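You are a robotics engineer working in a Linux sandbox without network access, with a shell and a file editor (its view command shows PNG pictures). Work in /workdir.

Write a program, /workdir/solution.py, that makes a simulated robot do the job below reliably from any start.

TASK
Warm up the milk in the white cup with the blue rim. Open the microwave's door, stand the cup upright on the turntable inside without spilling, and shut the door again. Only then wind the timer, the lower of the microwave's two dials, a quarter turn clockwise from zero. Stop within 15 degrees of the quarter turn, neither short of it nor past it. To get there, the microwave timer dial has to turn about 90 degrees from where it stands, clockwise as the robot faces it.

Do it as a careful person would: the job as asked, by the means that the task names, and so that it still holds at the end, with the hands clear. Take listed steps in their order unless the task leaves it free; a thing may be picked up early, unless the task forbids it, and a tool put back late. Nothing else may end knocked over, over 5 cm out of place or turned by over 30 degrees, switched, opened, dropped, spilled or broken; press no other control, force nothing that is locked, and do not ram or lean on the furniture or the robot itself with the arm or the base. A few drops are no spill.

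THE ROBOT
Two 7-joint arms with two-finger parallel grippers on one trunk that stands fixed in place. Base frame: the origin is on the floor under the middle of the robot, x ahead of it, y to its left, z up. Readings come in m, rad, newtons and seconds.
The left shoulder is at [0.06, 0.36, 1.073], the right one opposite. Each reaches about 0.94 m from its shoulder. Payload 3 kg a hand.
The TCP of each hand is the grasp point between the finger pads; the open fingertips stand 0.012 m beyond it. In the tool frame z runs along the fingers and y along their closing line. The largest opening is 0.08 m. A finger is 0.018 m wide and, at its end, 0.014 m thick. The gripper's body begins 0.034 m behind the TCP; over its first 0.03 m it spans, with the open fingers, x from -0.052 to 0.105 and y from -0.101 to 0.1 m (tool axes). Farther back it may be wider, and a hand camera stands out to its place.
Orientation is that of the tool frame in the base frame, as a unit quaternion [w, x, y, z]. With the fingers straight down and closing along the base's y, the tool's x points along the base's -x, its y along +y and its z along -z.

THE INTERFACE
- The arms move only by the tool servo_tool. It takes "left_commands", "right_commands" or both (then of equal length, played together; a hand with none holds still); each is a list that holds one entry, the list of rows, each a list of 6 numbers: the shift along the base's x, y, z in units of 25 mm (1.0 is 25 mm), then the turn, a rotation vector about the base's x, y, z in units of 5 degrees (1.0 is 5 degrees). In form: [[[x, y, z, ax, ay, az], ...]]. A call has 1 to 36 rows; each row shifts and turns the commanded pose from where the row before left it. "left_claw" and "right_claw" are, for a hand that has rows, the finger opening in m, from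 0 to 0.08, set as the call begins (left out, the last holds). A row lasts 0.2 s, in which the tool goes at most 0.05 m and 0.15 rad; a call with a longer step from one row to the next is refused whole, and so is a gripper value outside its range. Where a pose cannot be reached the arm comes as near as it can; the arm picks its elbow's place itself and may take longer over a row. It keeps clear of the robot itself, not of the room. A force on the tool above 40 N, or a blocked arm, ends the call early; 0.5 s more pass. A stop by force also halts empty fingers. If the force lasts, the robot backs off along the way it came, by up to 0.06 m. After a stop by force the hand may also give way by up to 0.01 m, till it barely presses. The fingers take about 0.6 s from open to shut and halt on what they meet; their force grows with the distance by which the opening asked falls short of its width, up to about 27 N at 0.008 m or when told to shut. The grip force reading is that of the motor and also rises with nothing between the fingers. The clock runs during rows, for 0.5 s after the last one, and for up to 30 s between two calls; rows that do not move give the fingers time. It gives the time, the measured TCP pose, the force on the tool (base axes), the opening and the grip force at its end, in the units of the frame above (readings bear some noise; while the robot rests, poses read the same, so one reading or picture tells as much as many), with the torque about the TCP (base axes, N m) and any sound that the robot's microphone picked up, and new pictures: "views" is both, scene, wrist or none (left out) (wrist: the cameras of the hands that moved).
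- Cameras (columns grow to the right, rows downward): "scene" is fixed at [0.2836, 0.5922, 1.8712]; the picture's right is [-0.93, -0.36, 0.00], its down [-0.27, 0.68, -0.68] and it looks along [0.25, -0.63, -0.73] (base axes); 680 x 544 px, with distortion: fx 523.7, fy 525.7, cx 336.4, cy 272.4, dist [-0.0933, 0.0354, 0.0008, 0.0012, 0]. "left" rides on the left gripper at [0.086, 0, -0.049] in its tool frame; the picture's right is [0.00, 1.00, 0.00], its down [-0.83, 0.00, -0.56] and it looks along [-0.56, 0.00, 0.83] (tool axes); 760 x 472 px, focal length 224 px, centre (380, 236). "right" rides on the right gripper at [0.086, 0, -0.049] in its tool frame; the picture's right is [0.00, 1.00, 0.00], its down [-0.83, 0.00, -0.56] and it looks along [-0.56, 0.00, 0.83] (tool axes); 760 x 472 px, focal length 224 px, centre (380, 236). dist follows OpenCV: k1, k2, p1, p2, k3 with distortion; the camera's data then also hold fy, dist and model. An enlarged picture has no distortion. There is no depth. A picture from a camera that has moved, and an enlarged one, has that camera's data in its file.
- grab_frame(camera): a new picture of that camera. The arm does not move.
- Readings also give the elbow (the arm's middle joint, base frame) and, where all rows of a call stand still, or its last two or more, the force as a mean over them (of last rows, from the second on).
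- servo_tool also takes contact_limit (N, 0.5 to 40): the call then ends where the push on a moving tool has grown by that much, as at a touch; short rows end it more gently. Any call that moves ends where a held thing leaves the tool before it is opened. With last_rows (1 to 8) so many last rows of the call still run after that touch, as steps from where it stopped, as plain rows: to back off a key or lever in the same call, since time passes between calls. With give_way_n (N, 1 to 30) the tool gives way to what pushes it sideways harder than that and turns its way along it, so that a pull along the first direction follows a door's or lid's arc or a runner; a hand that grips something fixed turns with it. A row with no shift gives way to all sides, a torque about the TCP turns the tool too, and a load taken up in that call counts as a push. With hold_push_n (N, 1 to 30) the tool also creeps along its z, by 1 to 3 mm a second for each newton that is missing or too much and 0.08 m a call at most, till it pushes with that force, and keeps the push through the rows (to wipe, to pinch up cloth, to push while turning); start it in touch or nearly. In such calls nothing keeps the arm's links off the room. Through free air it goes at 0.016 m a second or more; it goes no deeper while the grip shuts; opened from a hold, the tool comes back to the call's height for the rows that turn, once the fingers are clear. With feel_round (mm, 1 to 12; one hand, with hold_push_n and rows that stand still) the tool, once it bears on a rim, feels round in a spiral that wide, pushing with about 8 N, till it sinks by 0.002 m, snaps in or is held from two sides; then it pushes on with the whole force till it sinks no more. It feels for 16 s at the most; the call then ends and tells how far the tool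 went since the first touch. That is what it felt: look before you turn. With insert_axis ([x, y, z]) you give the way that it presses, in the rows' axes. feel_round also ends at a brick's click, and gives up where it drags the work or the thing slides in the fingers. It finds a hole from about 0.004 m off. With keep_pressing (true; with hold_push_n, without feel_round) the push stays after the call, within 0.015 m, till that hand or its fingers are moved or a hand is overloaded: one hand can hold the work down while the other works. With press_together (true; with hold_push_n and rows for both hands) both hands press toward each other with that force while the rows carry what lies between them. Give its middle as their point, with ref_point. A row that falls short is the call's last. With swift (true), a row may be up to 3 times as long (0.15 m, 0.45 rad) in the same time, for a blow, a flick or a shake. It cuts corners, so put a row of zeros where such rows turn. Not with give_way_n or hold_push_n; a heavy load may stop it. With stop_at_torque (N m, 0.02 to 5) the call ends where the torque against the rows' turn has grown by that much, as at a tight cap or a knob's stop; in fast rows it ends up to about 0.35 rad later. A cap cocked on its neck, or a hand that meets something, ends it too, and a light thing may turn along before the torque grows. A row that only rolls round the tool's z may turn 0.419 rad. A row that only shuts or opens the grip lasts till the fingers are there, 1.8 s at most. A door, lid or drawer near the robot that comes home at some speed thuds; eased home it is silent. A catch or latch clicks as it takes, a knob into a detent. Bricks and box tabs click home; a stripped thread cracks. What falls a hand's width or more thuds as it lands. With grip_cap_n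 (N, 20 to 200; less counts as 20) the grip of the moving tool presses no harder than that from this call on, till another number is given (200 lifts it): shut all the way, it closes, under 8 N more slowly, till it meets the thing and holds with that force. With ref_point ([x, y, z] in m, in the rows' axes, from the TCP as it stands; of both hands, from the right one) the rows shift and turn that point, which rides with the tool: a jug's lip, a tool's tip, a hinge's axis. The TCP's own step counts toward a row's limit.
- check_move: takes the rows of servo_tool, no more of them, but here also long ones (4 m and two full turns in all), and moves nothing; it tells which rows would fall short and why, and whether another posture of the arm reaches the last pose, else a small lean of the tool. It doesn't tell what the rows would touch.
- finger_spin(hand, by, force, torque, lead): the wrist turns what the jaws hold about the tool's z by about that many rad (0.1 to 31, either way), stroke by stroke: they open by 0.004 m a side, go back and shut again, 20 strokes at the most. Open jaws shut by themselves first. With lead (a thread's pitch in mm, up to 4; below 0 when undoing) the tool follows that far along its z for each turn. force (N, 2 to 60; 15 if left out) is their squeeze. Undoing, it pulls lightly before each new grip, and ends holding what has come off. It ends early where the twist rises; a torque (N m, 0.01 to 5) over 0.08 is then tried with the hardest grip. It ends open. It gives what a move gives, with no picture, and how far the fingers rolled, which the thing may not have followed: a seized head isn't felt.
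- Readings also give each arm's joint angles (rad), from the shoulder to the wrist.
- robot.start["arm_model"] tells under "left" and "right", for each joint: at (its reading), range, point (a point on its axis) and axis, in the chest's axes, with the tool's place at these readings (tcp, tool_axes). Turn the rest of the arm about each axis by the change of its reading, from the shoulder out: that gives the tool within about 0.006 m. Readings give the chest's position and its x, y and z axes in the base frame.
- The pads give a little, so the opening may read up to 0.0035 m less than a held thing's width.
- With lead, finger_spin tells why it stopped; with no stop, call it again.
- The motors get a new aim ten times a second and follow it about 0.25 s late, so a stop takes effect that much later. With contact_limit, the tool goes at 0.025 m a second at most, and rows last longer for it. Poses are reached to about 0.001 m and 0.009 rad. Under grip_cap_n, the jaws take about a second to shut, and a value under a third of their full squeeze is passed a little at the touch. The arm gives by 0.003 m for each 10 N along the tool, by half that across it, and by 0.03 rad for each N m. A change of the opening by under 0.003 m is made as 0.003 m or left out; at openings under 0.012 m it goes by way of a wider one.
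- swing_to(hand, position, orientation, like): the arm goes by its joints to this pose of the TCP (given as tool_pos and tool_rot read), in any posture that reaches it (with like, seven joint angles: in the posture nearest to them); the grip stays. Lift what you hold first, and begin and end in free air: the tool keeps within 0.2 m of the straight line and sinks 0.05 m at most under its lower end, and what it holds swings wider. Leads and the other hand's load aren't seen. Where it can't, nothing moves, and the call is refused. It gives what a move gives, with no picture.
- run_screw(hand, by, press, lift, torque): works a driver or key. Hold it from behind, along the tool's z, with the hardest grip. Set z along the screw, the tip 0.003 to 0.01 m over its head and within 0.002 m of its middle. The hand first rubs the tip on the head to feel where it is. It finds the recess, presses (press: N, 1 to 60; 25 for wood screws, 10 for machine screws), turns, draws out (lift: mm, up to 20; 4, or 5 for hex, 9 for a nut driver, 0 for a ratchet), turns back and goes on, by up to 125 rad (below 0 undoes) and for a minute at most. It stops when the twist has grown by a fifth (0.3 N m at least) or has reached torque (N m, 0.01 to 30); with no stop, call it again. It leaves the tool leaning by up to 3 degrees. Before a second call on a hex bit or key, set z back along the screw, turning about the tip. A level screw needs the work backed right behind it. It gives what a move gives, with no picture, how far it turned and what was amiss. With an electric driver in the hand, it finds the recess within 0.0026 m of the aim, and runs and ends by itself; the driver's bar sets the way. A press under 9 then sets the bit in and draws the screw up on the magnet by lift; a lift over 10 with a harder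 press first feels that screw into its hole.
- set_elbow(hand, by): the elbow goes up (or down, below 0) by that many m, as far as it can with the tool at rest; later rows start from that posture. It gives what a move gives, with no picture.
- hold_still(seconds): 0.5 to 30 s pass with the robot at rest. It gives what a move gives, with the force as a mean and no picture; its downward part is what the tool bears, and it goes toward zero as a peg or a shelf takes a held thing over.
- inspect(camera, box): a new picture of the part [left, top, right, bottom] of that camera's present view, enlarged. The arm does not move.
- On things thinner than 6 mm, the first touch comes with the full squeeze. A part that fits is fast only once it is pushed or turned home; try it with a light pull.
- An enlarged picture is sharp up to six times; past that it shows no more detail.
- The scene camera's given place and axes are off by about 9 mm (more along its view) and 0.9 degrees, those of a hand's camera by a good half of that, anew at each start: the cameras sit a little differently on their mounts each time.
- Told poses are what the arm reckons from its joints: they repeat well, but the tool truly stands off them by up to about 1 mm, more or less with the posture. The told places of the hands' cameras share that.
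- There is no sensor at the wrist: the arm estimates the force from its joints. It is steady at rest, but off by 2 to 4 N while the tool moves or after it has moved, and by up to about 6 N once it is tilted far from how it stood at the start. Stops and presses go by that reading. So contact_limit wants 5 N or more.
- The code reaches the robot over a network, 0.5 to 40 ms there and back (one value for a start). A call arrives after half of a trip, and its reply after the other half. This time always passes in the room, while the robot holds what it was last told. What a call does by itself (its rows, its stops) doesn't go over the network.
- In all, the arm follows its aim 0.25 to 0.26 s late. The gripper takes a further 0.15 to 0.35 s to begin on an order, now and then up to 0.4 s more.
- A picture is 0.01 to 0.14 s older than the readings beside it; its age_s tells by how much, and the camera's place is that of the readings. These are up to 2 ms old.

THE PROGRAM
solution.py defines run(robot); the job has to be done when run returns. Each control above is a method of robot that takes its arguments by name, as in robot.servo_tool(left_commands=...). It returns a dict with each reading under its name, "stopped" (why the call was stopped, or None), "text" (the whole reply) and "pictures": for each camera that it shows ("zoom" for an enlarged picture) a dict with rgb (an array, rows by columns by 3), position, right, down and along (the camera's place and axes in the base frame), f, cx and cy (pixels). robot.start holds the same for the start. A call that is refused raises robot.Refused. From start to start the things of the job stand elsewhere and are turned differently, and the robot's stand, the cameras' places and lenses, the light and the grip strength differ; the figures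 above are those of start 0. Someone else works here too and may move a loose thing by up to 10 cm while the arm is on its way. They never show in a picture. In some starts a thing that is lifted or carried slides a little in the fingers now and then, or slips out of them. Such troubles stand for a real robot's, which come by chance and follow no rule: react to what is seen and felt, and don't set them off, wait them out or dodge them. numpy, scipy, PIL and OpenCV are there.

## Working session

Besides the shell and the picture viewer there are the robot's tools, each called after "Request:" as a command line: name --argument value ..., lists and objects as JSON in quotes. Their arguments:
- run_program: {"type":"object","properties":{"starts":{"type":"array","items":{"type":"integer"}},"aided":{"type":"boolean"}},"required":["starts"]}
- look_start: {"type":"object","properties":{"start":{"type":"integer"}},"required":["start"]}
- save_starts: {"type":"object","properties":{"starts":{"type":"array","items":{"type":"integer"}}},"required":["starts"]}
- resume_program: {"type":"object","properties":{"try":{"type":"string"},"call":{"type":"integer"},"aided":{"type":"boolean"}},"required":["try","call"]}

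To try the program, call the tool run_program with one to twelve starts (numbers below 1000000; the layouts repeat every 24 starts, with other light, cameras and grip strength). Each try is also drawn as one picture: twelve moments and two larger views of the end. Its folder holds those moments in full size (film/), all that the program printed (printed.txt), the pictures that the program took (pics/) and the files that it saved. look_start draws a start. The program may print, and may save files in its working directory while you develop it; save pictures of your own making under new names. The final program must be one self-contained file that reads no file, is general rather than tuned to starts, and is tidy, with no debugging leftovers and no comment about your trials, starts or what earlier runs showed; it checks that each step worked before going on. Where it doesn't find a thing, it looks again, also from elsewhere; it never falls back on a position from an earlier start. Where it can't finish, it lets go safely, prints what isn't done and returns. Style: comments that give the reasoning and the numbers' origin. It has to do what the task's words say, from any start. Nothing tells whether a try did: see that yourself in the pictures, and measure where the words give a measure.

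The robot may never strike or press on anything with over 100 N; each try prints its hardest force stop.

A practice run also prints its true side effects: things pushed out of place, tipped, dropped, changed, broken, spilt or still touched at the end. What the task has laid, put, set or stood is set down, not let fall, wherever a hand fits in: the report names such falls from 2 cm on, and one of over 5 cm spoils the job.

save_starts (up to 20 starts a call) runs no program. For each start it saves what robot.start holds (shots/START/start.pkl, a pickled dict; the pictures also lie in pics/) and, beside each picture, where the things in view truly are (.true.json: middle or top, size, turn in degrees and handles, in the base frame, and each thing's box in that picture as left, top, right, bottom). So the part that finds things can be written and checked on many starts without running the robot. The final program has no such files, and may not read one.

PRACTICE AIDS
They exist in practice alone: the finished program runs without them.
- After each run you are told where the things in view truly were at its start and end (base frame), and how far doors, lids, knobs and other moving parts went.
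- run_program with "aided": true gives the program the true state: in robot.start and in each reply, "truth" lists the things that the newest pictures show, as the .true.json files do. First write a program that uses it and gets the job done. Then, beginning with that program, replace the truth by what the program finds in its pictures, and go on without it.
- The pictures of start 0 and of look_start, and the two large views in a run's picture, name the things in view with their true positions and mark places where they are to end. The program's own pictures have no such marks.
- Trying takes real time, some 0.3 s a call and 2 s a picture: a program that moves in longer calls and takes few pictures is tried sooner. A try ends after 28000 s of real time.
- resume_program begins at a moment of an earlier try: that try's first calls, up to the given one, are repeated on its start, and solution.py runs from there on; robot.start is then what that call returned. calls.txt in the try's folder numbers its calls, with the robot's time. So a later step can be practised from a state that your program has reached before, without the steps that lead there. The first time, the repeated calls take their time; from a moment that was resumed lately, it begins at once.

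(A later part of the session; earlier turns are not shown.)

```bash
cd /workdir; ls -la . src dev; wc -l src/*.py
```

```text
.:
total 100
drwxr-xr-x  9 agent agent  4096 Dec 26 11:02 .
drwxr-xr-x 22 root  root   4096 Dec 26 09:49 ..
drwxr-xr-x  2 agent agent  4096 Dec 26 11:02 __pycache__
drwxr-xr-x  2 agent agent  4096 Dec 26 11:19 dev
drwxr-xr-x  2 agent agent  4096 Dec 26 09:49 pics
drwxr-xr-x 26 agent agent  4096 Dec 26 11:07 runs
drwxr-xr-x 30 agent agent  4096 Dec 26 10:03 shots
-rw-r--r--  1 agent agent 57144 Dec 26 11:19 solution.py
drwxr-xr-x  2 agent agent  4096 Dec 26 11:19 src
drwxr-xr-x  3 agent agent  4096 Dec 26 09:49 start0

dev:
total 4488
drwxr-xr-x 2 agent agent    4096 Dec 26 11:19 .
drwxr-xr-x 9 agent agent    4096 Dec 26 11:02 ..
-rw-r--r-- 1 agent agent    7675 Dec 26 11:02 aid_job.py
-rw-r--r-- 1 agent agent    2397 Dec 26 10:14 ba.py
-rw-r--r-- 1 agent agent      95 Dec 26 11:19 build_aid.sh
-rw-r--r-- 1 agent agent   49469 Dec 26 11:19 core.py
-rw-r--r-- 1 agent agent     731 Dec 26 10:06 e1.py
-rw-r--r-- 1 agent agent    1069 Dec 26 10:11 e2.py
-rw-r--r-- 1 agent agent    1232 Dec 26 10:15 e3.py
-rw-r--r-- 1 agent agent    1388 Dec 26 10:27 e4.py
-rw-r--r-- 1 agent agent     723 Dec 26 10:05 kin.py
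-rw-r--r-- 1 agent agent     422 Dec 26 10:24 layouts.py
-rw-r--r-- 1 agent agent    4913 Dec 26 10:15 lib.py
-rw-r--r-- 1 agent agent 2150425 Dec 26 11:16 m1.png
-rw-r--r-- 1 agent agent 2284224 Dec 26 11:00 m2.png
-rw-r--r-- 1 agent agent     184 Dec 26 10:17 m_right0.npy
-rw-r--r-- 1 agent agent     672 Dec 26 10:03 mont.py
-rw-r--r-- 1 agent agent     949 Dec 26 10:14 ov.py
-rw-r--r-- 1 agent agent     565 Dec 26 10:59 pk.py
-rw-r--r-- 1 agent agent    1028 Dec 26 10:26 t1.py
-rw-r--r-- 1 agent agent    1181 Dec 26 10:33 t2.py
-rw-r--r-- 1 agent agent     504 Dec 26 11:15 t3.py
-rw-r--r-- 1 agent agent    1091 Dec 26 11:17 t4.py
-rw-r--r-- 1 agent agent     300 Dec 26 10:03 truth.py
-rw-r--r-- 1 agent agent     680 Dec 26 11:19 v1.py
-rw-r--r-- 1 agent agent    1123 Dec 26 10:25 viz.py

src:
total 72
drwxr-xr-x 2 agent agent  4096 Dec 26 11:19 .
drwxr-xr-x 9 agent agent  4096 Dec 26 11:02 ..
-rw-r--r-- 1 agent agent   374 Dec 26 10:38 00_head.py
-rw-r--r-- 1 agent agent  2175 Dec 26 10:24 10_base.py
-rw-r--r-- 1 agent agent  6857 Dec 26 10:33 20_shapes.py
-rw-r--r-- 1 agent agent  5705 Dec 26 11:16 30_arm.py
-rw-r--r-- 1 agent agent 21245 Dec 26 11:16 40_plan.py
-rw-r--r-- 1 agent agent  5501 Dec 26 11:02 50_moves.py
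-rw-r--r-- 1 agent agent  7612 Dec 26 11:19 60_sight.py
    6 src/00_head.py
   69 src/10_base.py
  142 src/20_shapes.py
  101 src/30_arm.py
  372 src/40_plan.py
  109 src/50_moves.py
  139 src/60_sight.py
  938 total
```

```bash
cd /workdir; cat src/00_head.py src/10_base.py src/20_shapes.py src/30_arm.py
```

```text
"""Warm up the milk: open the microwave, stand the cup on its turntable, shut it, wind the timer.

The program fits a wire model of the microwave to pictures from both hand cameras, which also
tells how those cameras sit on their mounts. Every motion is then tried on a model of the arms
and the furniture before it is made, and every step is checked by eye or by feel.
"""
import cv2
import numpy as np
from scipy.optimize import least_squares
from scipy.spatial.transform import Rotation

rad, deg = np.radians, np.degrees
HANDS = ("left", "right")
UP = np.array([0.0, 0.0, 1.0])


class Stuck(Exception):
    """A step cannot be done; the text says why."""


def turn(axis, angle):
    """Rotation matrices about the x, y or z axis, for one angle (rad) or an array of them."""
    i, j = {"x": (1, 2), "y": (2, 0), "z": (0, 1)}[axis]
    m = np.broadcast_to(np.eye(3), np.shape(angle) + (3, 3)).copy()
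    m[..., i, i] = m[..., j, j] = np.cos(angle)
    m[..., j, i] = np.sin(angle)
    m[..., i, j] = -np.sin(angle)
    return m


def apply(m, v):
    return (m @ np.asarray(v, float)[..., None])[..., 0]


def inverse(m):
    return np.swapaxes(m, -1, -2)


def rotvec(m):
    return Rotation.from_matrix(m.reshape(-1, 3, 3)).as_rotvec().reshape(m.shape[:-1])


def matrix(v):
    return Rotation.from_rotvec(np.reshape(v, (-1, 3))).as_matrix().reshape(np.shape(v) + (3,))


def wrap(degrees):
    return (degrees + 180.0) % 360.0 - 180.0


def grid(*axes):
    """All combinations of the given values, one a row."""
    return np.stack(np.meshgrid(*axes, indexing="ij"), -1).reshape(-1, len(axes)).astype(float)


def aim(yaw, pitch, roll=0.0):
    """Tool orientation, in degrees: fingers along yaw, tipped down by pitch, closing level.
    Roll 0 has the camera on top of the hand, roll 180 under it."""
    level = np.array([[0.0, 0.0, 1.0], [0.0, -1.0, 0.0], [1.0, 0.0, 0.0]])
    return turn("z", rad(yaw)) @ turn("y", rad(pitch)) @ level @ turn("z", rad(roll))


def line(p0, r0, p1, r1, n):
    """n poses that lead evenly from one pose to another, the first one left out."""
    t = np.arange(1, n + 1).reshape((n,) + (1,) * np.ndim(p0)) / n
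    return p0 + t * (p1 - p0), matrix(t * rotvec(r1 @ inverse(r0))) @ r0


def through(poses, steps):
    """A path through several poses, with steps[i] poses on the i-th leg."""
    legs = [(poses[0][0][None], poses[0][1][None])]
    legs += [line(*a, *b, n) for a, b, n in zip(poses, poses[1:], steps)]
    return np.concatenate([p for p, _ in legs]), np.concatenate([r for _, r in legs])


# ---------------------------------------------------------------------------------------------
# The things' own measures (m), triangulated from enlarged hand-camera pictures.
# Oven frame: the origin is on the floor under the door's hinge; x leads into the microwave,
# y to the left as one faces it, z up. The shut door's outer face is the plane x = 0.
# ---------------------------------------------------------------------------------------------
ROOF_Z = 1.130
BAR = np.array([-0.038, -0.317])          # the door's upright handle bar
BAR_WIDTH, BAR_TOP = 0.012, 1.086
TIMER = np.array([0.0, -0.402, 0.957])    # the lower dial's axis where it leaves the panel
DIAL_WIDTH = 0.038
PLATE = np.array([0.180, -0.181, 0.912])  # middle of the turntable's top
PLATE_RADIUS = 0.135
CUP_RADIUS, CUP_HEIGHT = 0.034, 0.060
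# The middle line of the cup's handle, as (distance from the cup's axis, height); it is 8 mm thick.
HANDLE = np.array([(0.035, 0.0495), (0.043, 0.0502), (0.051, 0.0493), (0.058, 0.0452), (0.061, 0.038),
                   (0.0595, 0.031), (0.055, 0.0255), (0.048, 0.0205), (0.041, 0.0175), (0.035, 0.016)])
HANDLE_RADIUS = 0.004

# Obstacles as boxes: x from, to, y from, to, z from, to.
FIXED = np.array([
    (0.028, 0.37, -0.456, 0.000, 1.100, ROOF_Z),   # roof
    (0.028, 0.37, -0.456, 0.000, 0.865, 0.900),    # cavity floor
    (0.028, 0.37, -0.031, 0.000, 0.865, ROOF_Z),   # left wall
    (0.028, 0.37, -0.456, -0.331, 0.865, ROOF_Z),  # right wall and works
    (0.000, 0.03, -0.456, -0.345, 0.865, ROOF_Z),  # control panel
    (0.325, 0.37, -0.456, 0.000, 0.865, ROOF_Z),   # back wall
    (0.045, 0.32, -0.316, -0.046, 0.865, 0.912),   # turntable
    (-0.036, 0.0, -0.426, -0.378, 1.030, 1.078),   # power dial
    (-0.150, 0.50, -1.450, 0.070, 0.000, 0.866),   # the dresser's lower part
    (0.194, 0.50, -1.450, 0.045, 1.213, 2.300),    # spice drawers
    (0.203, 0.50, -1.450, 0.060, 1.196, 2.300),    # their shelf
    (0.088, 0.50, -1.450, 0.070, 1.395, 2.300),    # cupboard
    (0.050, 0.10, -1.450, 0.070, 1.440, 1.560),    # its knobs
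    (0.200, 0.50, 0.030, 0.070, 0.865, 1.400),     # the dresser's side
    (0.050, 0.50, -0.950, -0.460, 0.865, 0.940),   # things that lie on the counter
    (-0.080, 0.50, -1.450, -0.950, 0.865, 1.400),  # tall things at its far end
    (0.000, 0.60, 0.300, 1.500, 0.000, 1.020),     # rack beside the dresser
    (0.400, 0.60, -2.000, 2.000, 0.000, 2.300),    # wall
    (0.167, 0.20, -1.450, -0.017, 1.324, 1.346),   # upper row of drawer knobs
] + [(0.167, 0.20, y - 0.010, y + 0.010, 1.228, 1.250) for y in -0.027 - 0.122 * np.arange(5)])
TIMER_BOX = np.array([(-0.034, 0.0, -0.421, -0.383, 0.938, 0.976)])
DOOR_BOX = np.array([(0.0, 0.028, -0.344, 0.0, 0.876, 1.127)])
BAR_BOX = np.array([(-0.044, 0.0, -0.323, -0.311, 0.916, BAR_TOP)])

# The hand in its tool frame, as boxes: the figures of the robot's description, completed from
# pictures that one hand took of the other.
HAND_BOXES = np.array([
    (-0.019, 0.019, -0.101, 0.101, -0.110, -0.034),   # body
    (-0.052, -0.019, -0.016, 0.016, -0.080, -0.044),  # block opposite the camera
    (0.019, 0.080, -0.006, 0.006, -0.098, -0.064),    # the camera's stalk
])
CAMERA_CORNERS = np.array([(x, y, z) for y in (-0.013, 0, 0.013) for x, z in (
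    (0.091, -0.049), (0.100, -0.058), (0.108, -0.067), (0.090, -0.083), (0.074, -0.064))])
CAMERA_AT = np.array([0.086, 0.0, -0.049])
CAMERA_LOOKS = np.array([-0.563, 0.0, 0.826])
FULL_OPEN = 0.08


def finger_boxes(gap):
    """Both fingers at this opening: a 14 mm tip on a root that stands 12 mm farther out."""
    y = gap / 2
    return np.array([box for s in (1, -1) for box in (
        (-0.009, 0.009, *sorted((s * y, s * (y + 0.015))), -0.010, 0.012),
        (-0.010, 0.010, *sorted((s * (y + 0.004), s * (y + 0.026))), -0.034, -0.010))])


def box_distance(points, boxes):
    """Distance from each point to the nearest box; inside a box it is negative."""
    points = points.astype(np.float32)
    x, y, z = (np.ascontiguousarray(points[..., k]) for k in range(3))
    best = np.full(x.shape, 9.0, np.float32)
    for x0, x1, y0, y1, z0, z1 in boxes.astype(np.float32):
        a, b, c = np.maximum(x0 - x, x - x1), np.maximum(y0 - y, y - y1), np.maximum(z0 - z, z - z1)
        inside = np.minimum(np.maximum(np.maximum(a, b), c), 0)
        outside = np.sqrt(np.maximum(a, 0) ** 2 + np.maximum(b, 0) ** 2 + np.maximum(c, 0) ** 2)
        np.minimum(best, inside + outside, out=best)
    return best


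def skin(boxes, spacing=0.02):
    """Points on the boxes' faces; the spacing is that of the smallest obstacle, a drawer knob."""
    out = []
    for box in boxes.reshape(-1, 3, 2):
        g = grid(*(np.linspace(a, b, int(np.ceil((b - a) / spacing - 0.1)) + 1) for a, b in box))
        out.append(g[(np.isclose(g, box[:, 0]) | np.isclose(g, box[:, 1])).any(1)])
    return np.concatenate(out)


def hand_skin(gap):
    return np.concatenate([skin(HAND_BOXES), skin(finger_boxes(gap)), CAMERA_CORNERS])


def ring(radius, z, n):
    a = np.arange(n) * 2 * np.pi / n
    return np.stack([radius * np.cos(a), radius * np.sin(a), np.full(n, z)], 1)


def handle_line(heading):
    """The middle line of the cup's handle from the cup's foot, for headings in degrees."""
    flat = np.insert(HANDLE, 1, 0.0, axis=1)
    return flat @ inverse(turn("z", rad(heading)))


class Oven:
    """Where the microwave stands in the base frame, and how far its door is open (degrees)."""

    def __init__(self, x, y, z, yaw):
        self.origin, self.yaw, self.door = np.array([x, y, z]), yaw, 0.0
        self.axes = turn("z", rad(yaw))

    def to_base(self, points):
        return points @ self.axes.T + self.origin

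    def to_oven(self, points):
        return (points - self.origin) @ self.axes

    def pose(self, p, r):
        """A pose of the oven frame, in the base frame."""
        return self.to_base(p), self.axes @ r


def door_axes(angle):
    """The door swings clockwise as seen from above."""
    return turn("z", -rad(angle))


def room_distance(points, door, bar=True, timer=True):
    """Distance to the furniture from sets of points (..., n, 3) of the oven frame. The bar and
    the timer are left out for fingers that are meant to touch them."""
    fixed = np.concatenate([FIXED, TIMER_BOX]) if timer else FIXED
    leaf = np.concatenate([DOOR_BOX, BAR_BOX]) if bar else DOOR_BOX
    return np.minimum(box_distance(points, fixed), box_distance(points @ door_axes(door), leaf))


def cup_distance(points, foot):
    """Distance to an upright cylinder that holds the cup with its handle turned any way."""
    d = points - foot
    out = np.linalg.norm(d[..., :2], axis=-1) - (HANDLE[:, 0].max() + HANDLE_RADIUS)
    over = np.abs(d[..., 2] - CUP_HEIGHT / 2) - CUP_HEIGHT / 2
    return np.hypot(np.maximum(out, 0), np.maximum(over, 0))


# ---------------------------------------------------------------------------------------------
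# The arms. The robot keeps clear of itself but not of the room, so every motion is tried on
# this model first.
# ---------------------------------------------------------------------------------------------
# From each joint to the next with all readings zero, as robot.start["arm_model"] gives it.
# The joints turn about z and y by turns; the left arm is the right one's mirror image.
LINKS = np.array([(0, 0, 0), (0, 0, 0), (0, 0, 0.316), (0.0825, 0, 0), (-0.0825, 0, 0.384),
                  (0, 0, 0), (-0.088, 0, 0), (0, 0, 0.207)])
# Balls (x, y, z, radius) that cover each link of the right arm in its joint's frame; the last
# set is in the tool frame.
BALLS = [
    [(0, 0, -0.28, 0.10), (0, 0, -0.19, 0.07), (0, -0.02, -0.10, 0.065), (0, -0.07, 0, 0.065)],
    [(0, 0.07, 0, 0.065), (0, 0.03, 0.075, 0.065), (0, 0, 0.14, 0.06), (0, 0, 0.195, 0.06)],
    [(0, 0, -0.07, 0.06), (0.04, 0.03, -0.035, 0.06), (0.0825, 0.055, 0, 0.062)],
    [(0, -0.055, 0, 0.062), (-0.04, -0.03, 0.035, 0.06), (-0.0825, 0, 0.075, 0.06),
     (-0.0825, 0, 0.12, 0.058)],
    [(0, 0, -0.22, 0.058), (0, 0.03, -0.185, 0.055), (0, 0.06, -0.145, 0.046), (0, 0.08, -0.105, 0.042),
     (0, 0.085, -0.07, 0.042), (0, 0.085, -0.035, 0.044), (0, 0.082, 0, 0.052), (0, 0.045, 0, 0.05)],
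    [(0, -0.005, 0, 0.052), (-0.045, -0.005, -0.005, 0.055), (-0.088, 0, -0.042, 0.049),
     (-0.088, 0, -0.01, 0.047), (-0.088, 0, 0.018, 0.046)],
    [(0, 0, -0.165, 0.046), (0, 0, -0.145, 0.046), (0, 0, -0.125, 0.046), (0, -0.05, -0.128, 0.03),
     (0, -0.072, -0.124, 0.024), (0, 0.06, -0.122, 0.014), (0, 0.09, -0.12, 0.016)],
]
# A rough cover of the open hand, for moves through free air.
HAND_BALLS = ([(0, y, z, 0.031) for y in np.linspace(-0.082, 0.082, 6) for z in (-0.052, -0.09)]
              + [(0.09, 0, -0.066, 0.023), (0.05, 0, -0.08, 0.02), (-0.036, 0, -0.062, 0.028)]
              + [(0, y, z, 0.018) for y in (-0.052, 0, 0.052) for z in (0.0, -0.022)])
# The robot's own plinth and the post between its arms, in the base frame.
STAND = np.array([(-0.20, 0.20, -0.52, 0.52, 0.0, 0.745), (-0.21, -0.14, -0.035, 0.035, 0.0, 2.0)])


class Arm:
    def __init__(self, side, start):
        model = start["arm_model"][side]
        self.side = side
        self.mirror = np.sign(model["axis"][0][2])
        self.shoulder = np.add(start["chest position"], model["point"][0])
        self.low, self.high = np.array(model["range"]).T
        flip = np.array([1, self.mirror, 1, 1])
        self.balls = [np.array(b, float) * flip for b in BALLS]
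        self.hand_balls = np.array(HAND_BALLS)

    def frames(self, q):
        """Places (..., 8, 3) and axes (..., 8, 3, 3) of the seven joints and the tool."""
        p, r = np.broadcast_to(self.shoulder, q.shape[:-1] + (3,)), np.eye(3)
        places, axes = [], []
        for i, link in enumerate(LINKS):
            p = p + r @ link
            if i < 7:
                r = r @ (turn("y", q[..., i]) if i % 2 else turn("z", self.mirror * q[..., i]))
            places.append(p)
            axes.append(r)
        return np.stack(places, -2), np.stack(axes, -3)

    def tool(self, q):
        places, axes = self.frames(q)
        return places[..., 7, :], axes[..., 7, :, :]

    def solve(self, q, p, r, rounds):
        """Joint angles for a tool pose by least-motion steps from q, and the error left (m;
        0.3 m of lever for a turn). The robot's own servo moves its elbow in this way too."""
        for k in range(rounds + 1):
            places, axes = self.frames(q)
            error = np.concatenate([p - places[..., 7, :],
                                    0.3 * rotvec(r @ inverse(axes[..., 7, :, :]))], -1)
            if k == rounds:
                return q, np.linalg.norm(error, axis=-1)
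            spin = np.stack([axes[..., i, :, 1] if i % 2 else self.mirror * axes[..., i, :, 2]
                             for i in range(7)], -2)
            jt = np.concatenate([np.cross(spin, places[..., 7:, :] - places[..., :7, :]), 0.3 * spin], -1)
            dq = apply(jt, np.linalg.solve(inverse(jt) @ jt + 2e-4 * np.eye(6), error[..., None])[..., 0])
            dq *= np.minimum(1, 0.4 / (np.abs(dq).max(-1, keepdims=True) + 1e-9))
            q = np.clip(q + dq, self.low, self.high)

    def slack(self, q):
        """How far (rad) the nearest joint is from the end of its range."""
        return np.minimum(q - self.low, self.high - q).min(-1)

    def postures(self, p, r, each, rng):
        """Ways to reach the poses (n, ...), from random beginnings: pose numbers and joints."""
        index = np.repeat(np.arange(len(p)), each)
        q = rng.uniform(self.low, self.high, (len(index), 7))
        q[:, :4] = rng.uniform((-1.6, -1.0, -1.6, 0.8), (1.6, 1.5, 1.6, 2.8), (len(index), 4))
        q, error = self.solve(q, p[index], r[index], 22)
        good = (error < 5e-4) & (self.slack(q) > 0.05)
        return index[good], q[good]

    def cover(self, q, hand=False):
        """Middles (..., n, 3) and radii of the balls round the arm."""
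        places, axes = self.frames(q)
        sets = list(zip((0, 1, 2, 3, 4, 5, 7), self.balls)) + ([(7, self.hand_balls)] if hand else [])
        middles = [places[..., i, None, :] + b[:, :3] @ inverse(axes[..., i, :, :]) for i, b in sets]
        return np.concatenate(middles, -2), np.concatenate([b[:, 3] for _, b in sets])


def ball_gap(a, ra, b, rb):
    """The least gap between two sets of balls."""
    square = (a ** 2).sum(-1)[..., :, None] + (b ** 2).sum(-1)[..., None, :] - 2 * a @ inverse(b)
    return (np.sqrt(np.maximum(square, 0)) - ra[:, None] - rb).min((-1, -2))
```

```bash
cd /workdir; cat src/40_plan.py
```

```text
# ---------------------------------------------------------------------------------------------
# Planning. Each step has a family of tool paths (oven frame); all are tried from many postures
# of both arms and the best is taken. "Room" is the tightest clearance on the way, in units of
# what is comfortable: 1 is ample, and under LEAST_ROOM a path is not used.
# ---------------------------------------------------------------------------------------------
HAND_ROOM = 0.008    # m: the hand's shape and the microwave's place are known to about 2 mm
ARM_ROOM = 0.022     # m: the balls are good to 5 mm and the elbow strays by 0.04 rad
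SELF_ROOM = 0.04     # m: to the robot's own parts, where it would turn aside by itself
JOINT_ROOM = 0.2     # rad: at the end of a joint's range the servo jumps to another posture
LEAST_ROOM = 0.3
WIDE_OPEN = 99.0     # degrees: the door's stop is at 100, and an arm may need nearly all of it
BAR_GAP, DIAL_GAP = 0.04, 0.056   # finger openings on the way in

# Ways to hold the bar: pitch, roll, height. A steep hand holds its top end, so that the palm
# stays above it; the wrist is then far from its limits.
BAR_HOLDS = np.array([(55, 180, 1.069), (68, 180, 1.074), (42, 180, 1.068), (55, 0, 1.070), (22, 180, 1.03),
                      (22, 0, 1.0)])
# Ways to hold the cup: pitch, roll, the TCP's height over its foot, and how far the TCP stays
# short of its axis so that the palm clears the rim by 3 mm. Only a flat hand with the camera on
# top fits into the 0.188 m over the turntable, and then the cup's handle has to point away.
CARRY_HOLDS = np.array([(18, 0, 0.046, 0.0065), (26, 0, 0.043, 0.008), (12, 0, 0.050, 0.0055)])
# To turn the cup or fetch it from under the drawers, it may also be held from higher up, or by
# the 6 mm of wall above its handle, which suits any heading but is the least firm.
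STEEP_HOLDS = np.array([(52, 180, 0.053, 0.0), (65, 180, 0.053, 0.0), (45, 0, 0.053, 0.003)])
RIM_HOLDS = np.array([(20, 0, 0.062, 0.004), (5, 0, 0.065, 0.004)])
CARRY_LIFT = 0.008   # m over the turntable; the camera then has about as much under the ceiling
FRONT_X = -0.06      # here the cup and its handle pass the roof's edge with 20 mm to spare
HIGH_Z = ROOF_Z + 0.015
STAGE_X = 0.085      # here the cup's foot is 30 mm inside that edge and far from the drawers


def cup_pose(foot, yaw, hold):
    """The tool pose that holds a cup with this foot."""
    pitch, roll, height, short = np.moveaxis(hold, -1, 0)
    return foot - short[..., None] * heading_to(yaw) + height[..., None] * UP, aim(yaw, pitch, roll)


def before_cup(p, r, yaw, hold, by=0.08):
    """Where a grasp begins and ends: 8 cm off, clear of the handle, with the cup in full view.
    A flat hand comes in level, which keeps it under the drawers; a steep one along its fingers."""
    return p - by * aim(yaw, np.where(hold[..., 0] > 40, 40.0, 5.0))[..., 2], r


def roof_lift(foot):
    """Under the spice shelf there are only 6 mm over the cup's rim."""
    return 0.003 if foot[0] + CUP_RADIUS > 0.19 else 0.006


def bar_pose(angle, slant, hold):
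    """The tool pose at the bar; slant is the hand's yaw from square to the door."""
    pitch, roll, height = np.moveaxis(hold, -1, 0)
    at = np.stack(np.broadcast_arrays(BAR[0] + 0.001, BAR[1], height), -1)
    return apply(door_axes(angle), at), aim(slant - angle, pitch, roll)


def dial_pose(roll, pitch):
    """The pads lie on the outer 13 mm of the dial's drum, and the palm passes the bar by 9 mm."""
    return TIMER + np.zeros(np.shape(roll) + (3,)) - (0.019, 0, 0), turn("x", rad(roll)) @ aim(0 * roll, pitch)


def backed(pose, by):
    p, r = pose
    return p - by * r[..., 2], r


def off_dial(pose):
    return pose[0] - (0.07, 0, 0), pose[1]


def heading_to(yaw):
    return np.stack([np.cos(rad(yaw)), np.sin(rad(yaw)), 0 * yaw], -1)


# The cup's ways, as lists of (foot, the hand's yaw).
def roof_way(foot, yaw, gate, gate_yaw):
    """Lift, leave the drawers, leave the roof, and go along its front to over the gate."""
    lifted = foot + roof_lift(foot) * UP
    clear = np.array([min(foot[0], STAGE_X + 0.03) - 0.002, foot[1], lifted[2]])
    front = np.array([FRONT_X, foot[1], HIGH_Z])
    return [(foot, yaw), (lifted, yaw), (clear, yaw), (front, yaw), (gate * (1, 1, 0) + HIGH_Z * UP, gate_yaw)]


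def cavity_way(spot, yaw, gate, gate_yaw):
    """From the turntable out through the gate, and up. The first 5 cm go straight back, so that
    the open fingers can leave the cup by the same way."""
    inside = spot + CARRY_LIFT * UP
    return [(inside, yaw), (inside - 0.05 * heading_to(yaw), yaw), (gate + CARRY_LIFT * UP, gate_yaw),
            (gate * (1, 1, 0) + HIGH_Z * UP, gate_yaw)]


def stage_way(foot, yaw, spot, spot_yaw):
    """Lift, leave the drawers, and go to the spot, all a few millimetres over the roof."""
    clear = np.array([min(foot[0], STAGE_X), foot[1], ROOF_Z + 0.005])
    return [(foot, yaw), (foot + roof_lift(foot) * UP, yaw), (clear, yaw), (spot + 0.005 * UP, spot_yaw)]


class Plan:
    """The chosen arm, the posture in which it begins, and the step's own figures."""

    def __init__(self, arm, q, worth, **figures):
        self.arm, self.q, self.worth, self.path = arm, q, worth, None
        self.__dict__.update(figures)


def pick(path, index):
    return path[0][:, index], path[1][:, index]


def best(plans):
    return max((plan for plan in plans if plan is not None), key=lambda plan: plan.worth, default=None)


class Planner:
    def __init__(self, start):
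        self.arms = [Arm(side, start) for side in HANDS]
        self.rng = np.random.default_rng(0)
        self.oven = None
        self.cup = None      # its foot in the oven frame, while it stands on the roof
        self.entries = {}

    def other(self, arm):
        return self.arms[arm is self.arms[0]]

    def parked(self, arm):
        """Folded over its own base and turned outward, away from the work and the other arm."""
        return np.array([-1.2, -0.35, 0.0, 2.0, 0.0, 1.7, -0.3])

    def body_room(self, arm, q, door, other_q=None, hand=False):
        """Room of the arm in postures q. With hand, the hand and the cup on the roof count too."""
        middles, radii = arm.cover(q, hand=True)
        links = len(radii) - len(HAND_BALLS)
        n = len(radii) if hand else links
        room = arm.slack(q) / JOINT_ROOM
        if self.oven is not None:
            local = self.oven.to_oven(middles[..., :n, :])
            gap = room_distance(local, door)
            if hand and self.cup is not None:
                gap = np.minimum(gap, cup_distance(local, self.cup))
            room = np.minimum(room, (gap - radii[:n]).min(-1) / ARM_ROOM)
        other = self.other(arm)
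        base, forearm = len(BALLS[0]), sum(map(len, BALLS[:4])) + 3
        gap = np.minimum.reduce([
            ball_gap(middles, radii, *other.cover(self.parked(other) if other_q is None else other_q, hand=True)),
            ball_gap(middles[..., forearm:, :], radii[forearm:], middles[..., :base + 3, :], radii[:base + 3]),
            (box_distance(middles[..., base:, :], STAND) - radii[base:]).min(-1)])
        return np.minimum(room, gap / SELF_ROOM)

    def hand_room(self, path, door, gap, **spare):
        """Room of the hand alone, on paths (steps, n, ...)."""
        points = hand_skin(gap)
        doors = np.broadcast_to(door, len(path[0]))
        return np.min([room_distance(p[:, None] + points @ inverse(r), d, **spare).min(-1)
                       for p, r, d in zip(*path, doors)], 0) / HAND_ROOM

    def follow(self, arm, q, path, door, room):
        """Lead postures q (n, 7) along paths as the servo would: the last postures, and the room."""
        q, room = q.copy(), np.array(room, float)
        doors = np.broadcast_to(door, len(path[0]))
        for p, r, d in zip(*self.oven.pose(*path), doors):
            live = np.flatnonzero(room > LEAST_ROOM)
            if not len(live):
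                break
            new, error = arm.solve(q[live], p[live], r[live], 3)
            # Joints that race between neighbouring poses mark a singular posture.
            calm = np.where(error < 1e-3, (0.6 - np.abs(new - q[live]).max(-1)) / 0.25, 0)
            room[live] = np.minimum.reduce([room[live], calm, self.body_room(arm, new, d)])
            q[live] = new
        return q, room

    def trials(self, arm, path, door, room, each):
        """Follow each usable path from several postures: path numbers, first and last postures, room."""
        usable = np.flatnonzero(room > LEAST_ROOM)
        index, first = arm.postures(*self.oven.pose(path[0][0, usable], path[1][0, usable]), each, self.rng)
        index = usable[index]
        last, room = self.follow(arm, first, pick(path, index), door, room[index])
        keep = room > LEAST_ROOM
        return index[keep], first[keep], last[keep], room[keep]

    def choose(self, arm, q, room, cost, **figures):
        """The best trial. Room beyond the ample counts a little, and so does a plain posture;
        with the upper arm upright the robot does not keep to the posture that it is given."""
        if not len(q):
            return None
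        worth = (np.minimum(room, 1) + 0.1 * np.minimum(room, 2) - cost
                 - 0.02 * np.abs(q[:, :3]).sum(1) - 0.05 * (np.abs(q[:, 1]) < 0.15))
        k = worth.argmax()
        return Plan(arm, q[k], worth[k], room=room[k], **{name: v[k] for name, v in figures.items()})

    def search(self, path, door, room, cost, each, **figures):
        """The best of a family of paths, for either arm. The tighter it is, the longer the search."""
        plan = None
        for enough in (1.0, 0.9, 0.7, 0.5, 0.0):
            for arm in self.arms:
                i, q, _, left = self.trials(arm, path, door, room, each)
                plan = best([plan, self.choose(arm, q, left, cost[i], number=i, **{n: v[i] for n, v in figures.items()})])
            if plan and plan.room > enough:
                plan.path, plan.door = pick(path, [plan.number]), door
                break
        return plan

    def holds(self, plan, q):
        """Whether a plan is still good from the posture that the arm has really taken."""
        room = self.follow(plan.arm, q[None], plan.path, plan.door, [9.0])[1][0]
        return room > max(LEAST_ROOM, min(plan.room, 1) - 0.35)

    def route(self, arm, begin, end, other_q):
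        """Postures that lead through free air from one posture to another: straight, or by way
        of one or two out of many random ones. Near the ends as little room will do as they have."""
        def room(q):
            return self.body_room(arm, q, self.oven.door if self.oven else 0, other_q, hand=True)

        def free(a, b):
            a, b = np.broadcast_arrays(a, b)
            good = np.ones(len(a), bool)
            steps = np.linspace(0, 1, 4 * int(np.abs(b - a).max(initial=0) / 0.16 + 1) + 1)[1:].reshape(-1, 4)
            for t in steps.T[[1, 3, 0, 2]]:   # at most 0.04 rad apart in the end, coarsely first
                q = a[good] + t[:, None, None] * (b - a)[good]
                need = np.minimum(tight[0] + 2 * np.abs(q - begin).max(-1), tight[1] + 2 * np.abs(q - end).max(-1))
                good[good] = (room(q) > np.minimum(need, 1.2) - 0.1).all(0)
            return good

        def length(a, b):
            return np.linalg.norm((a - b) * (1, 1, 1, 1, 0.5, 0.5, 0.3), axis=-1)

        tight = room(np.array([begin, end]))
        if free(begin[None], end)[0]:
            return [end]
        for spread in (0.3, 0.5, 0.7, 0.9):
            mix = self.rng.dirichlet((0.6, 0.6, 0.4), 500) @ np.array([begin, end, self.parked(arm)])
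            vias = mix + self.rng.normal(0, spread, mix.shape)
            vias = vias[room(vias) > 1.5][:100]
            near, far = vias[free(vias, begin)], vias[free(vias, end)]
            a, b = np.repeat(near, len(far), 0), np.tile(far, (len(near), 1))
            order = np.argsort(length(begin, a) + 1.2 * length(a, b) + length(b, end))[:100]
            for k in order[free(a[order], b[order])][:1]:
                return [a[k], b[k], end]
        return []

    def look(self, arm, now, target, views):
        """A posture from which the hand's camera sees the target; views are rows of distance,
        yaw, pitch, roll and cost. The target then lies 20 degrees off the fingers' direction,
        in the half of the picture that they leave free."""
        gaze = aim(*views[:, 1:4].T)
        eye, r = target - views[:, :1] * gaze[..., 2], gaze @ turn("y", rad(20))
        sight = eye[:, None] + np.linspace(0, 0.75, 12)[:, None] * (target - eye)[:, None]
        clear = np.flatnonzero(room_distance(sight, self.oven.door).min(1) > 0.02)
        i, q = arm.postures(*self.oven.pose((eye - r @ CAMERA_AT)[clear], r[clear]), 6, self.rng)
        room = self.body_room(arm, q, self.oven.door, hand=True)
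        i, q, room = clear[i[room > 1.3]], q[room > 1.3], room[room > 1.3]
        return self.choose(arm, q, room, views[i, 4] + 0.03 * np.abs(q - now).sum(1), view=views[i])

    def door(self, begin, end):
        """Swing the door by its bar. The bar is round, so the hand need not turn as far as the door."""
        g = grid(range(len(BAR_HOLDS)), (-15, 0, 15, 30), (-15, 0, 20, 40))
        hold, shut, wide = BAR_HOLDS[g[:, 0].astype(int)], g[:, 1], g[:, 1] + g[:, 2]
        angles = np.linspace(begin, end, 18)
        arc = bar_pose(angles[:, None], shut + (wide - shut) * angles[:, None] / WIDE_OPEN, hold)
        first, last = (arc[0][0], arc[1][0]), (arc[0][-1], arc[1][-1])
        way_in, way_out = through([backed(first, 0.08), first], [2]), line(*last, *backed(last, 0.08), 2)
        path = tuple(np.concatenate([way_in[k], arc[k], way_out[k]]) for k in (0, 1))
        doors = np.r_[[begin] * 3, angles, [end] * 2]
        room = self.hand_room(tuple(a[::2] for a in path), doors[::2], BAR_GAP)
        cost = 0.004 * np.abs(g[:, 2]) + 0.002 * np.abs(shut) + 0.01 * g[:, 0]
        return self.search(path, doors, room, cost, 10, hold=hold, shut=shut, wide=wide)

    def dial(self, by):
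        """Turn the timer by its drum. The hand is 0.2 m wide and the dial only 0.09 m over the
        counter, so the hand cannot roll past 45 degrees either way."""
        g = grid((0, 8), np.arange(-40, 41, 10))
        pitch, begin = g[:, 0], g[:, 1] - by / 2
        arc = dial_pose(begin + np.linspace(0, by, 8)[:, None], pitch)
        first, last = (arc[0][0], arc[1][0]), (arc[0][-1], arc[1][-1])
        way_in, way_out = through([off_dial(first), first], [3]), line(*last, *off_dial(last), 3)
        path = tuple(np.concatenate([way_in[k], arc[k], way_out[k]]) for k in (0, 1))
        room = self.hand_room(path, 0.0, DIAL_GAP, timer=False) * 1.6   # the fingertips are meant to come near
        return self.search(path, 0.0, room, 0.005 * (np.abs(g[:, 1]) + pitch), 30, pitch=pitch, begin=begin)

    def ways_in(self, arm):
        """Ways from over the roof's edge to the turntable. They are found from the turntable
        outward, as it is tightest there; the servo's path is the same in both directions."""
        key = arm.side, round(self.oven.door)
        if key in self.entries:
            return self.entries[key]
        found = []
        for offs in ((0.0, 0.025, 0.045), (0.065, 0.08)):     # how far the cup stands from the middle
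            g = grid(range(len(CARRY_HOLDS)), offs, (-30, 0, 30), np.arange(-30, 31, 10), (-20, 0, 20), (-0.04, 0.0))
            g = g[(g[:, 1] > 0) | (g[:, 2] == 0)]
            hold, off, side, yaw = CARRY_HOLDS[g[:, 0].astype(int)], g[:, 1], rad(g[:, 2]), g[:, 3]
            spot = PLATE + off[:, None] * np.stack([-np.cos(side), np.sin(side), 0 * side], 1)
            gate = spot * (0, 1, 1) + np.stack([FRONT_X + 0 * off, g[:, 5], 0 * off], 1)
            gate_yaw = yaw + g[:, 4]
            path = through([cup_pose(*stop, hold) for stop in cavity_way(spot, yaw, gate, gate_yaw)], [2, 6, 6])
            room = self.hand_room(tuple(a[:9:2] for a in path), self.oven.door, FULL_OPEN) * 1.2
            i, _, q, left = self.trials(arm, path, self.oven.door, room, 5)
            cost = 5 * off[i] + 0.02 * g[i, 0] + 0.002 * np.abs(g[i, 4])
            found.append((q, left, cost, hold[i], spot[i], yaw[i], gate[i], gate_yaw[i]))
            if (left > 1).sum() > 100:
                break
        found = [np.concatenate(column) for column in zip(*found)]
        # Keep the best of each kind of posture, so that some of them also suit the cup's place.
        order = np.argsort(found[2] - np.minimum(found[1], 1.1))
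        kind = np.c_[np.round(found[0] / 0.35), found[3][:, 0]][order]
        order = order[np.sort(np.unique(kind, axis=0, return_index=True)[1])][:120]
        self.entries[key] = [column[order] for column in found]
        return self.entries[key]

    def grasp_room(self, foot, heading, yaw, hold):
        """Room of the hand as it comes to the cup: to the furniture, and to the cup's handle,
        whose heading is known to about 6 degrees."""
        p, r = cup_pose(foot, yaw, hold)
        path = through([before_cup(p, r, yaw, hold), (p, r), (p + roof_lift(foot) * UP, r)], [4, 2])
        room = self.hand_room(tuple(a[::2] for a in path), self.oven.door, FULL_OPEN)
        handle = (foot + handle_line(heading + np.array([-6.0, 0.0, 6.0]))).reshape(-1, 3)
        local = (handle - path[0][..., None, :]) @ path[1]
        palm = box_distance(local, HAND_BOXES).min((0, 2))
        fingers = box_distance(local, np.concatenate([finger_boxes(FULL_OPEN), finger_boxes(2 * CUP_RADIUS)]))
        over_handle = hold[:, 2] > 0.064
        gap = np.minimum(palm, np.where(over_handle, 1.0, fingers.min((0, 2)))) - HANDLE_RADIUS
        return np.minimum(room, 0.3 + gap / 0.003)

    def carry(self, foot, heading):
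        """Take the cup from the roof straight into the microwave."""
        g = grid(range(len(CARRY_HOLDS)), np.arange(-60, 61, 7.5))
        holds, yaws = CARRY_HOLDS[g[:, 0].astype(int)], g[:, 1]
        rooms = self.grasp_room(foot, heading, yaws, holds)
        plans = []
        for arm in self.arms:
            q, room, cost, hold, spot, spot_yaw, gate, gate_yaw = self.ways_in(arm)
            i, j = np.nonzero((hold[:, None] == holds).all(-1) & (rooms > LEAST_ROOM))
            if not len(i):
                continue
            way = [cup_pose(*stop, hold[i]) for stop in roof_way(foot, yaws[j], gate[i], gate_yaw[i])]
            path = through([*way[::-1], before_cup(*way[0], yaws[j], hold[i])], [8, 5, 2, 1, 2])
            first, left = self.follow(arm, q[i], path, self.oven.door, np.minimum(room[i], rooms[j]))
            keep = left > LEAST_ROOM
            i, j = i[keep], j[keep]
            cost = cost[i] + 0.001 * np.abs(yaws[j]) + 0.001 * np.abs(wrap(heading - yaws[j]))
            plans.append(self.choose(arm, first[keep], left[keep], cost, hold=hold[i], yaw=yaws[j], spot=spot[i],
                                     spot_yaw=spot_yaw[i], gate=gate[i], gate_yaw=gate_yaw[i]))
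        plan = best(plans)
        if plan:
            stops = (roof_way(foot, plan.yaw, plan.gate, plan.gate_yaw)
                     + cavity_way(plan.spot, plan.spot_yaw, plan.gate, plan.gate_yaw)[2::-1])
            poses = [cup_pose(*stop, plan.hold[None]) for stop in stops]
            plan.path = through([before_cup(*poses[0], plan.yaw, plan.hold[None]), *poses], [2, 1, 2, 5, 8, 6, 6, 2])
            plan.door = self.oven.door
        return plan

    def stage(self, foot, heading):
        """Stand the cup near the roof's front edge, in reach of the arm that has the best way
        into the microwave, with its handle turned away from that hand as far as can be."""
        ways = [self.ways_in(arm) for arm in self.arms]
        way = best(self.choose(arm, w[0], w[1], w[2], gate=w[6], gate_yaw=w[7]) for arm, w in zip(self.arms, ways))
        if way is None:
            return None
        spot = np.array([STAGE_X, way.gate[1], ROOF_Z])
        kinds = np.concatenate([CARRY_HOLDS[:2], STEEP_HOLDS, RIM_HOLDS])
        weakness = np.array([0, 0, 0.02, 0.02, 0.02, 0.25, 0.6])
        g = grid(range(len(kinds)), np.arange(-70, 71, 10))
        rooms = self.grasp_room(foot, heading, g[:, 1], kinds[g[:, 0].astype(int)])
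        ends = np.arange(-70, 71, 20)
        g, rooms = np.repeat(g, len(ends), 0), np.repeat(rooms, len(ends))
        kind, yaw, end = g[:, 0].astype(int), g[:, 1], np.tile(ends, len(g) // len(ends))
        amiss = np.abs(wrap(heading + end - yaw - way.gate_yaw))
        cost = weakness[kind] + 0.008 * np.maximum(amiss - 30, 0) + 0.001 * amiss
        few = np.argsort(cost - np.minimum(rooms, 1))[:260]
        hold, yaw, end, cost = kinds[kind[few]], yaw[few], end[few], cost[few]
        poses = [cup_pose(*stop, hold) for stop in stage_way(foot, yaw, spot, end)]
        path = through([before_cup(*poses[0], yaw, hold), *poses, before_cup(*poses[-1], end, hold)], [2, 1, 4, 14, 2])
        room = np.minimum(rooms[few], self.hand_room(tuple(a[4::3] for a in path), self.oven.door, FULL_OPEN))
        return self.search(path, self.oven.door, room, cost, 5, hold=hold, yaw=yaw, spot_yaw=end,
                           spot=np.tile(spot, (len(yaw), 1)))
```

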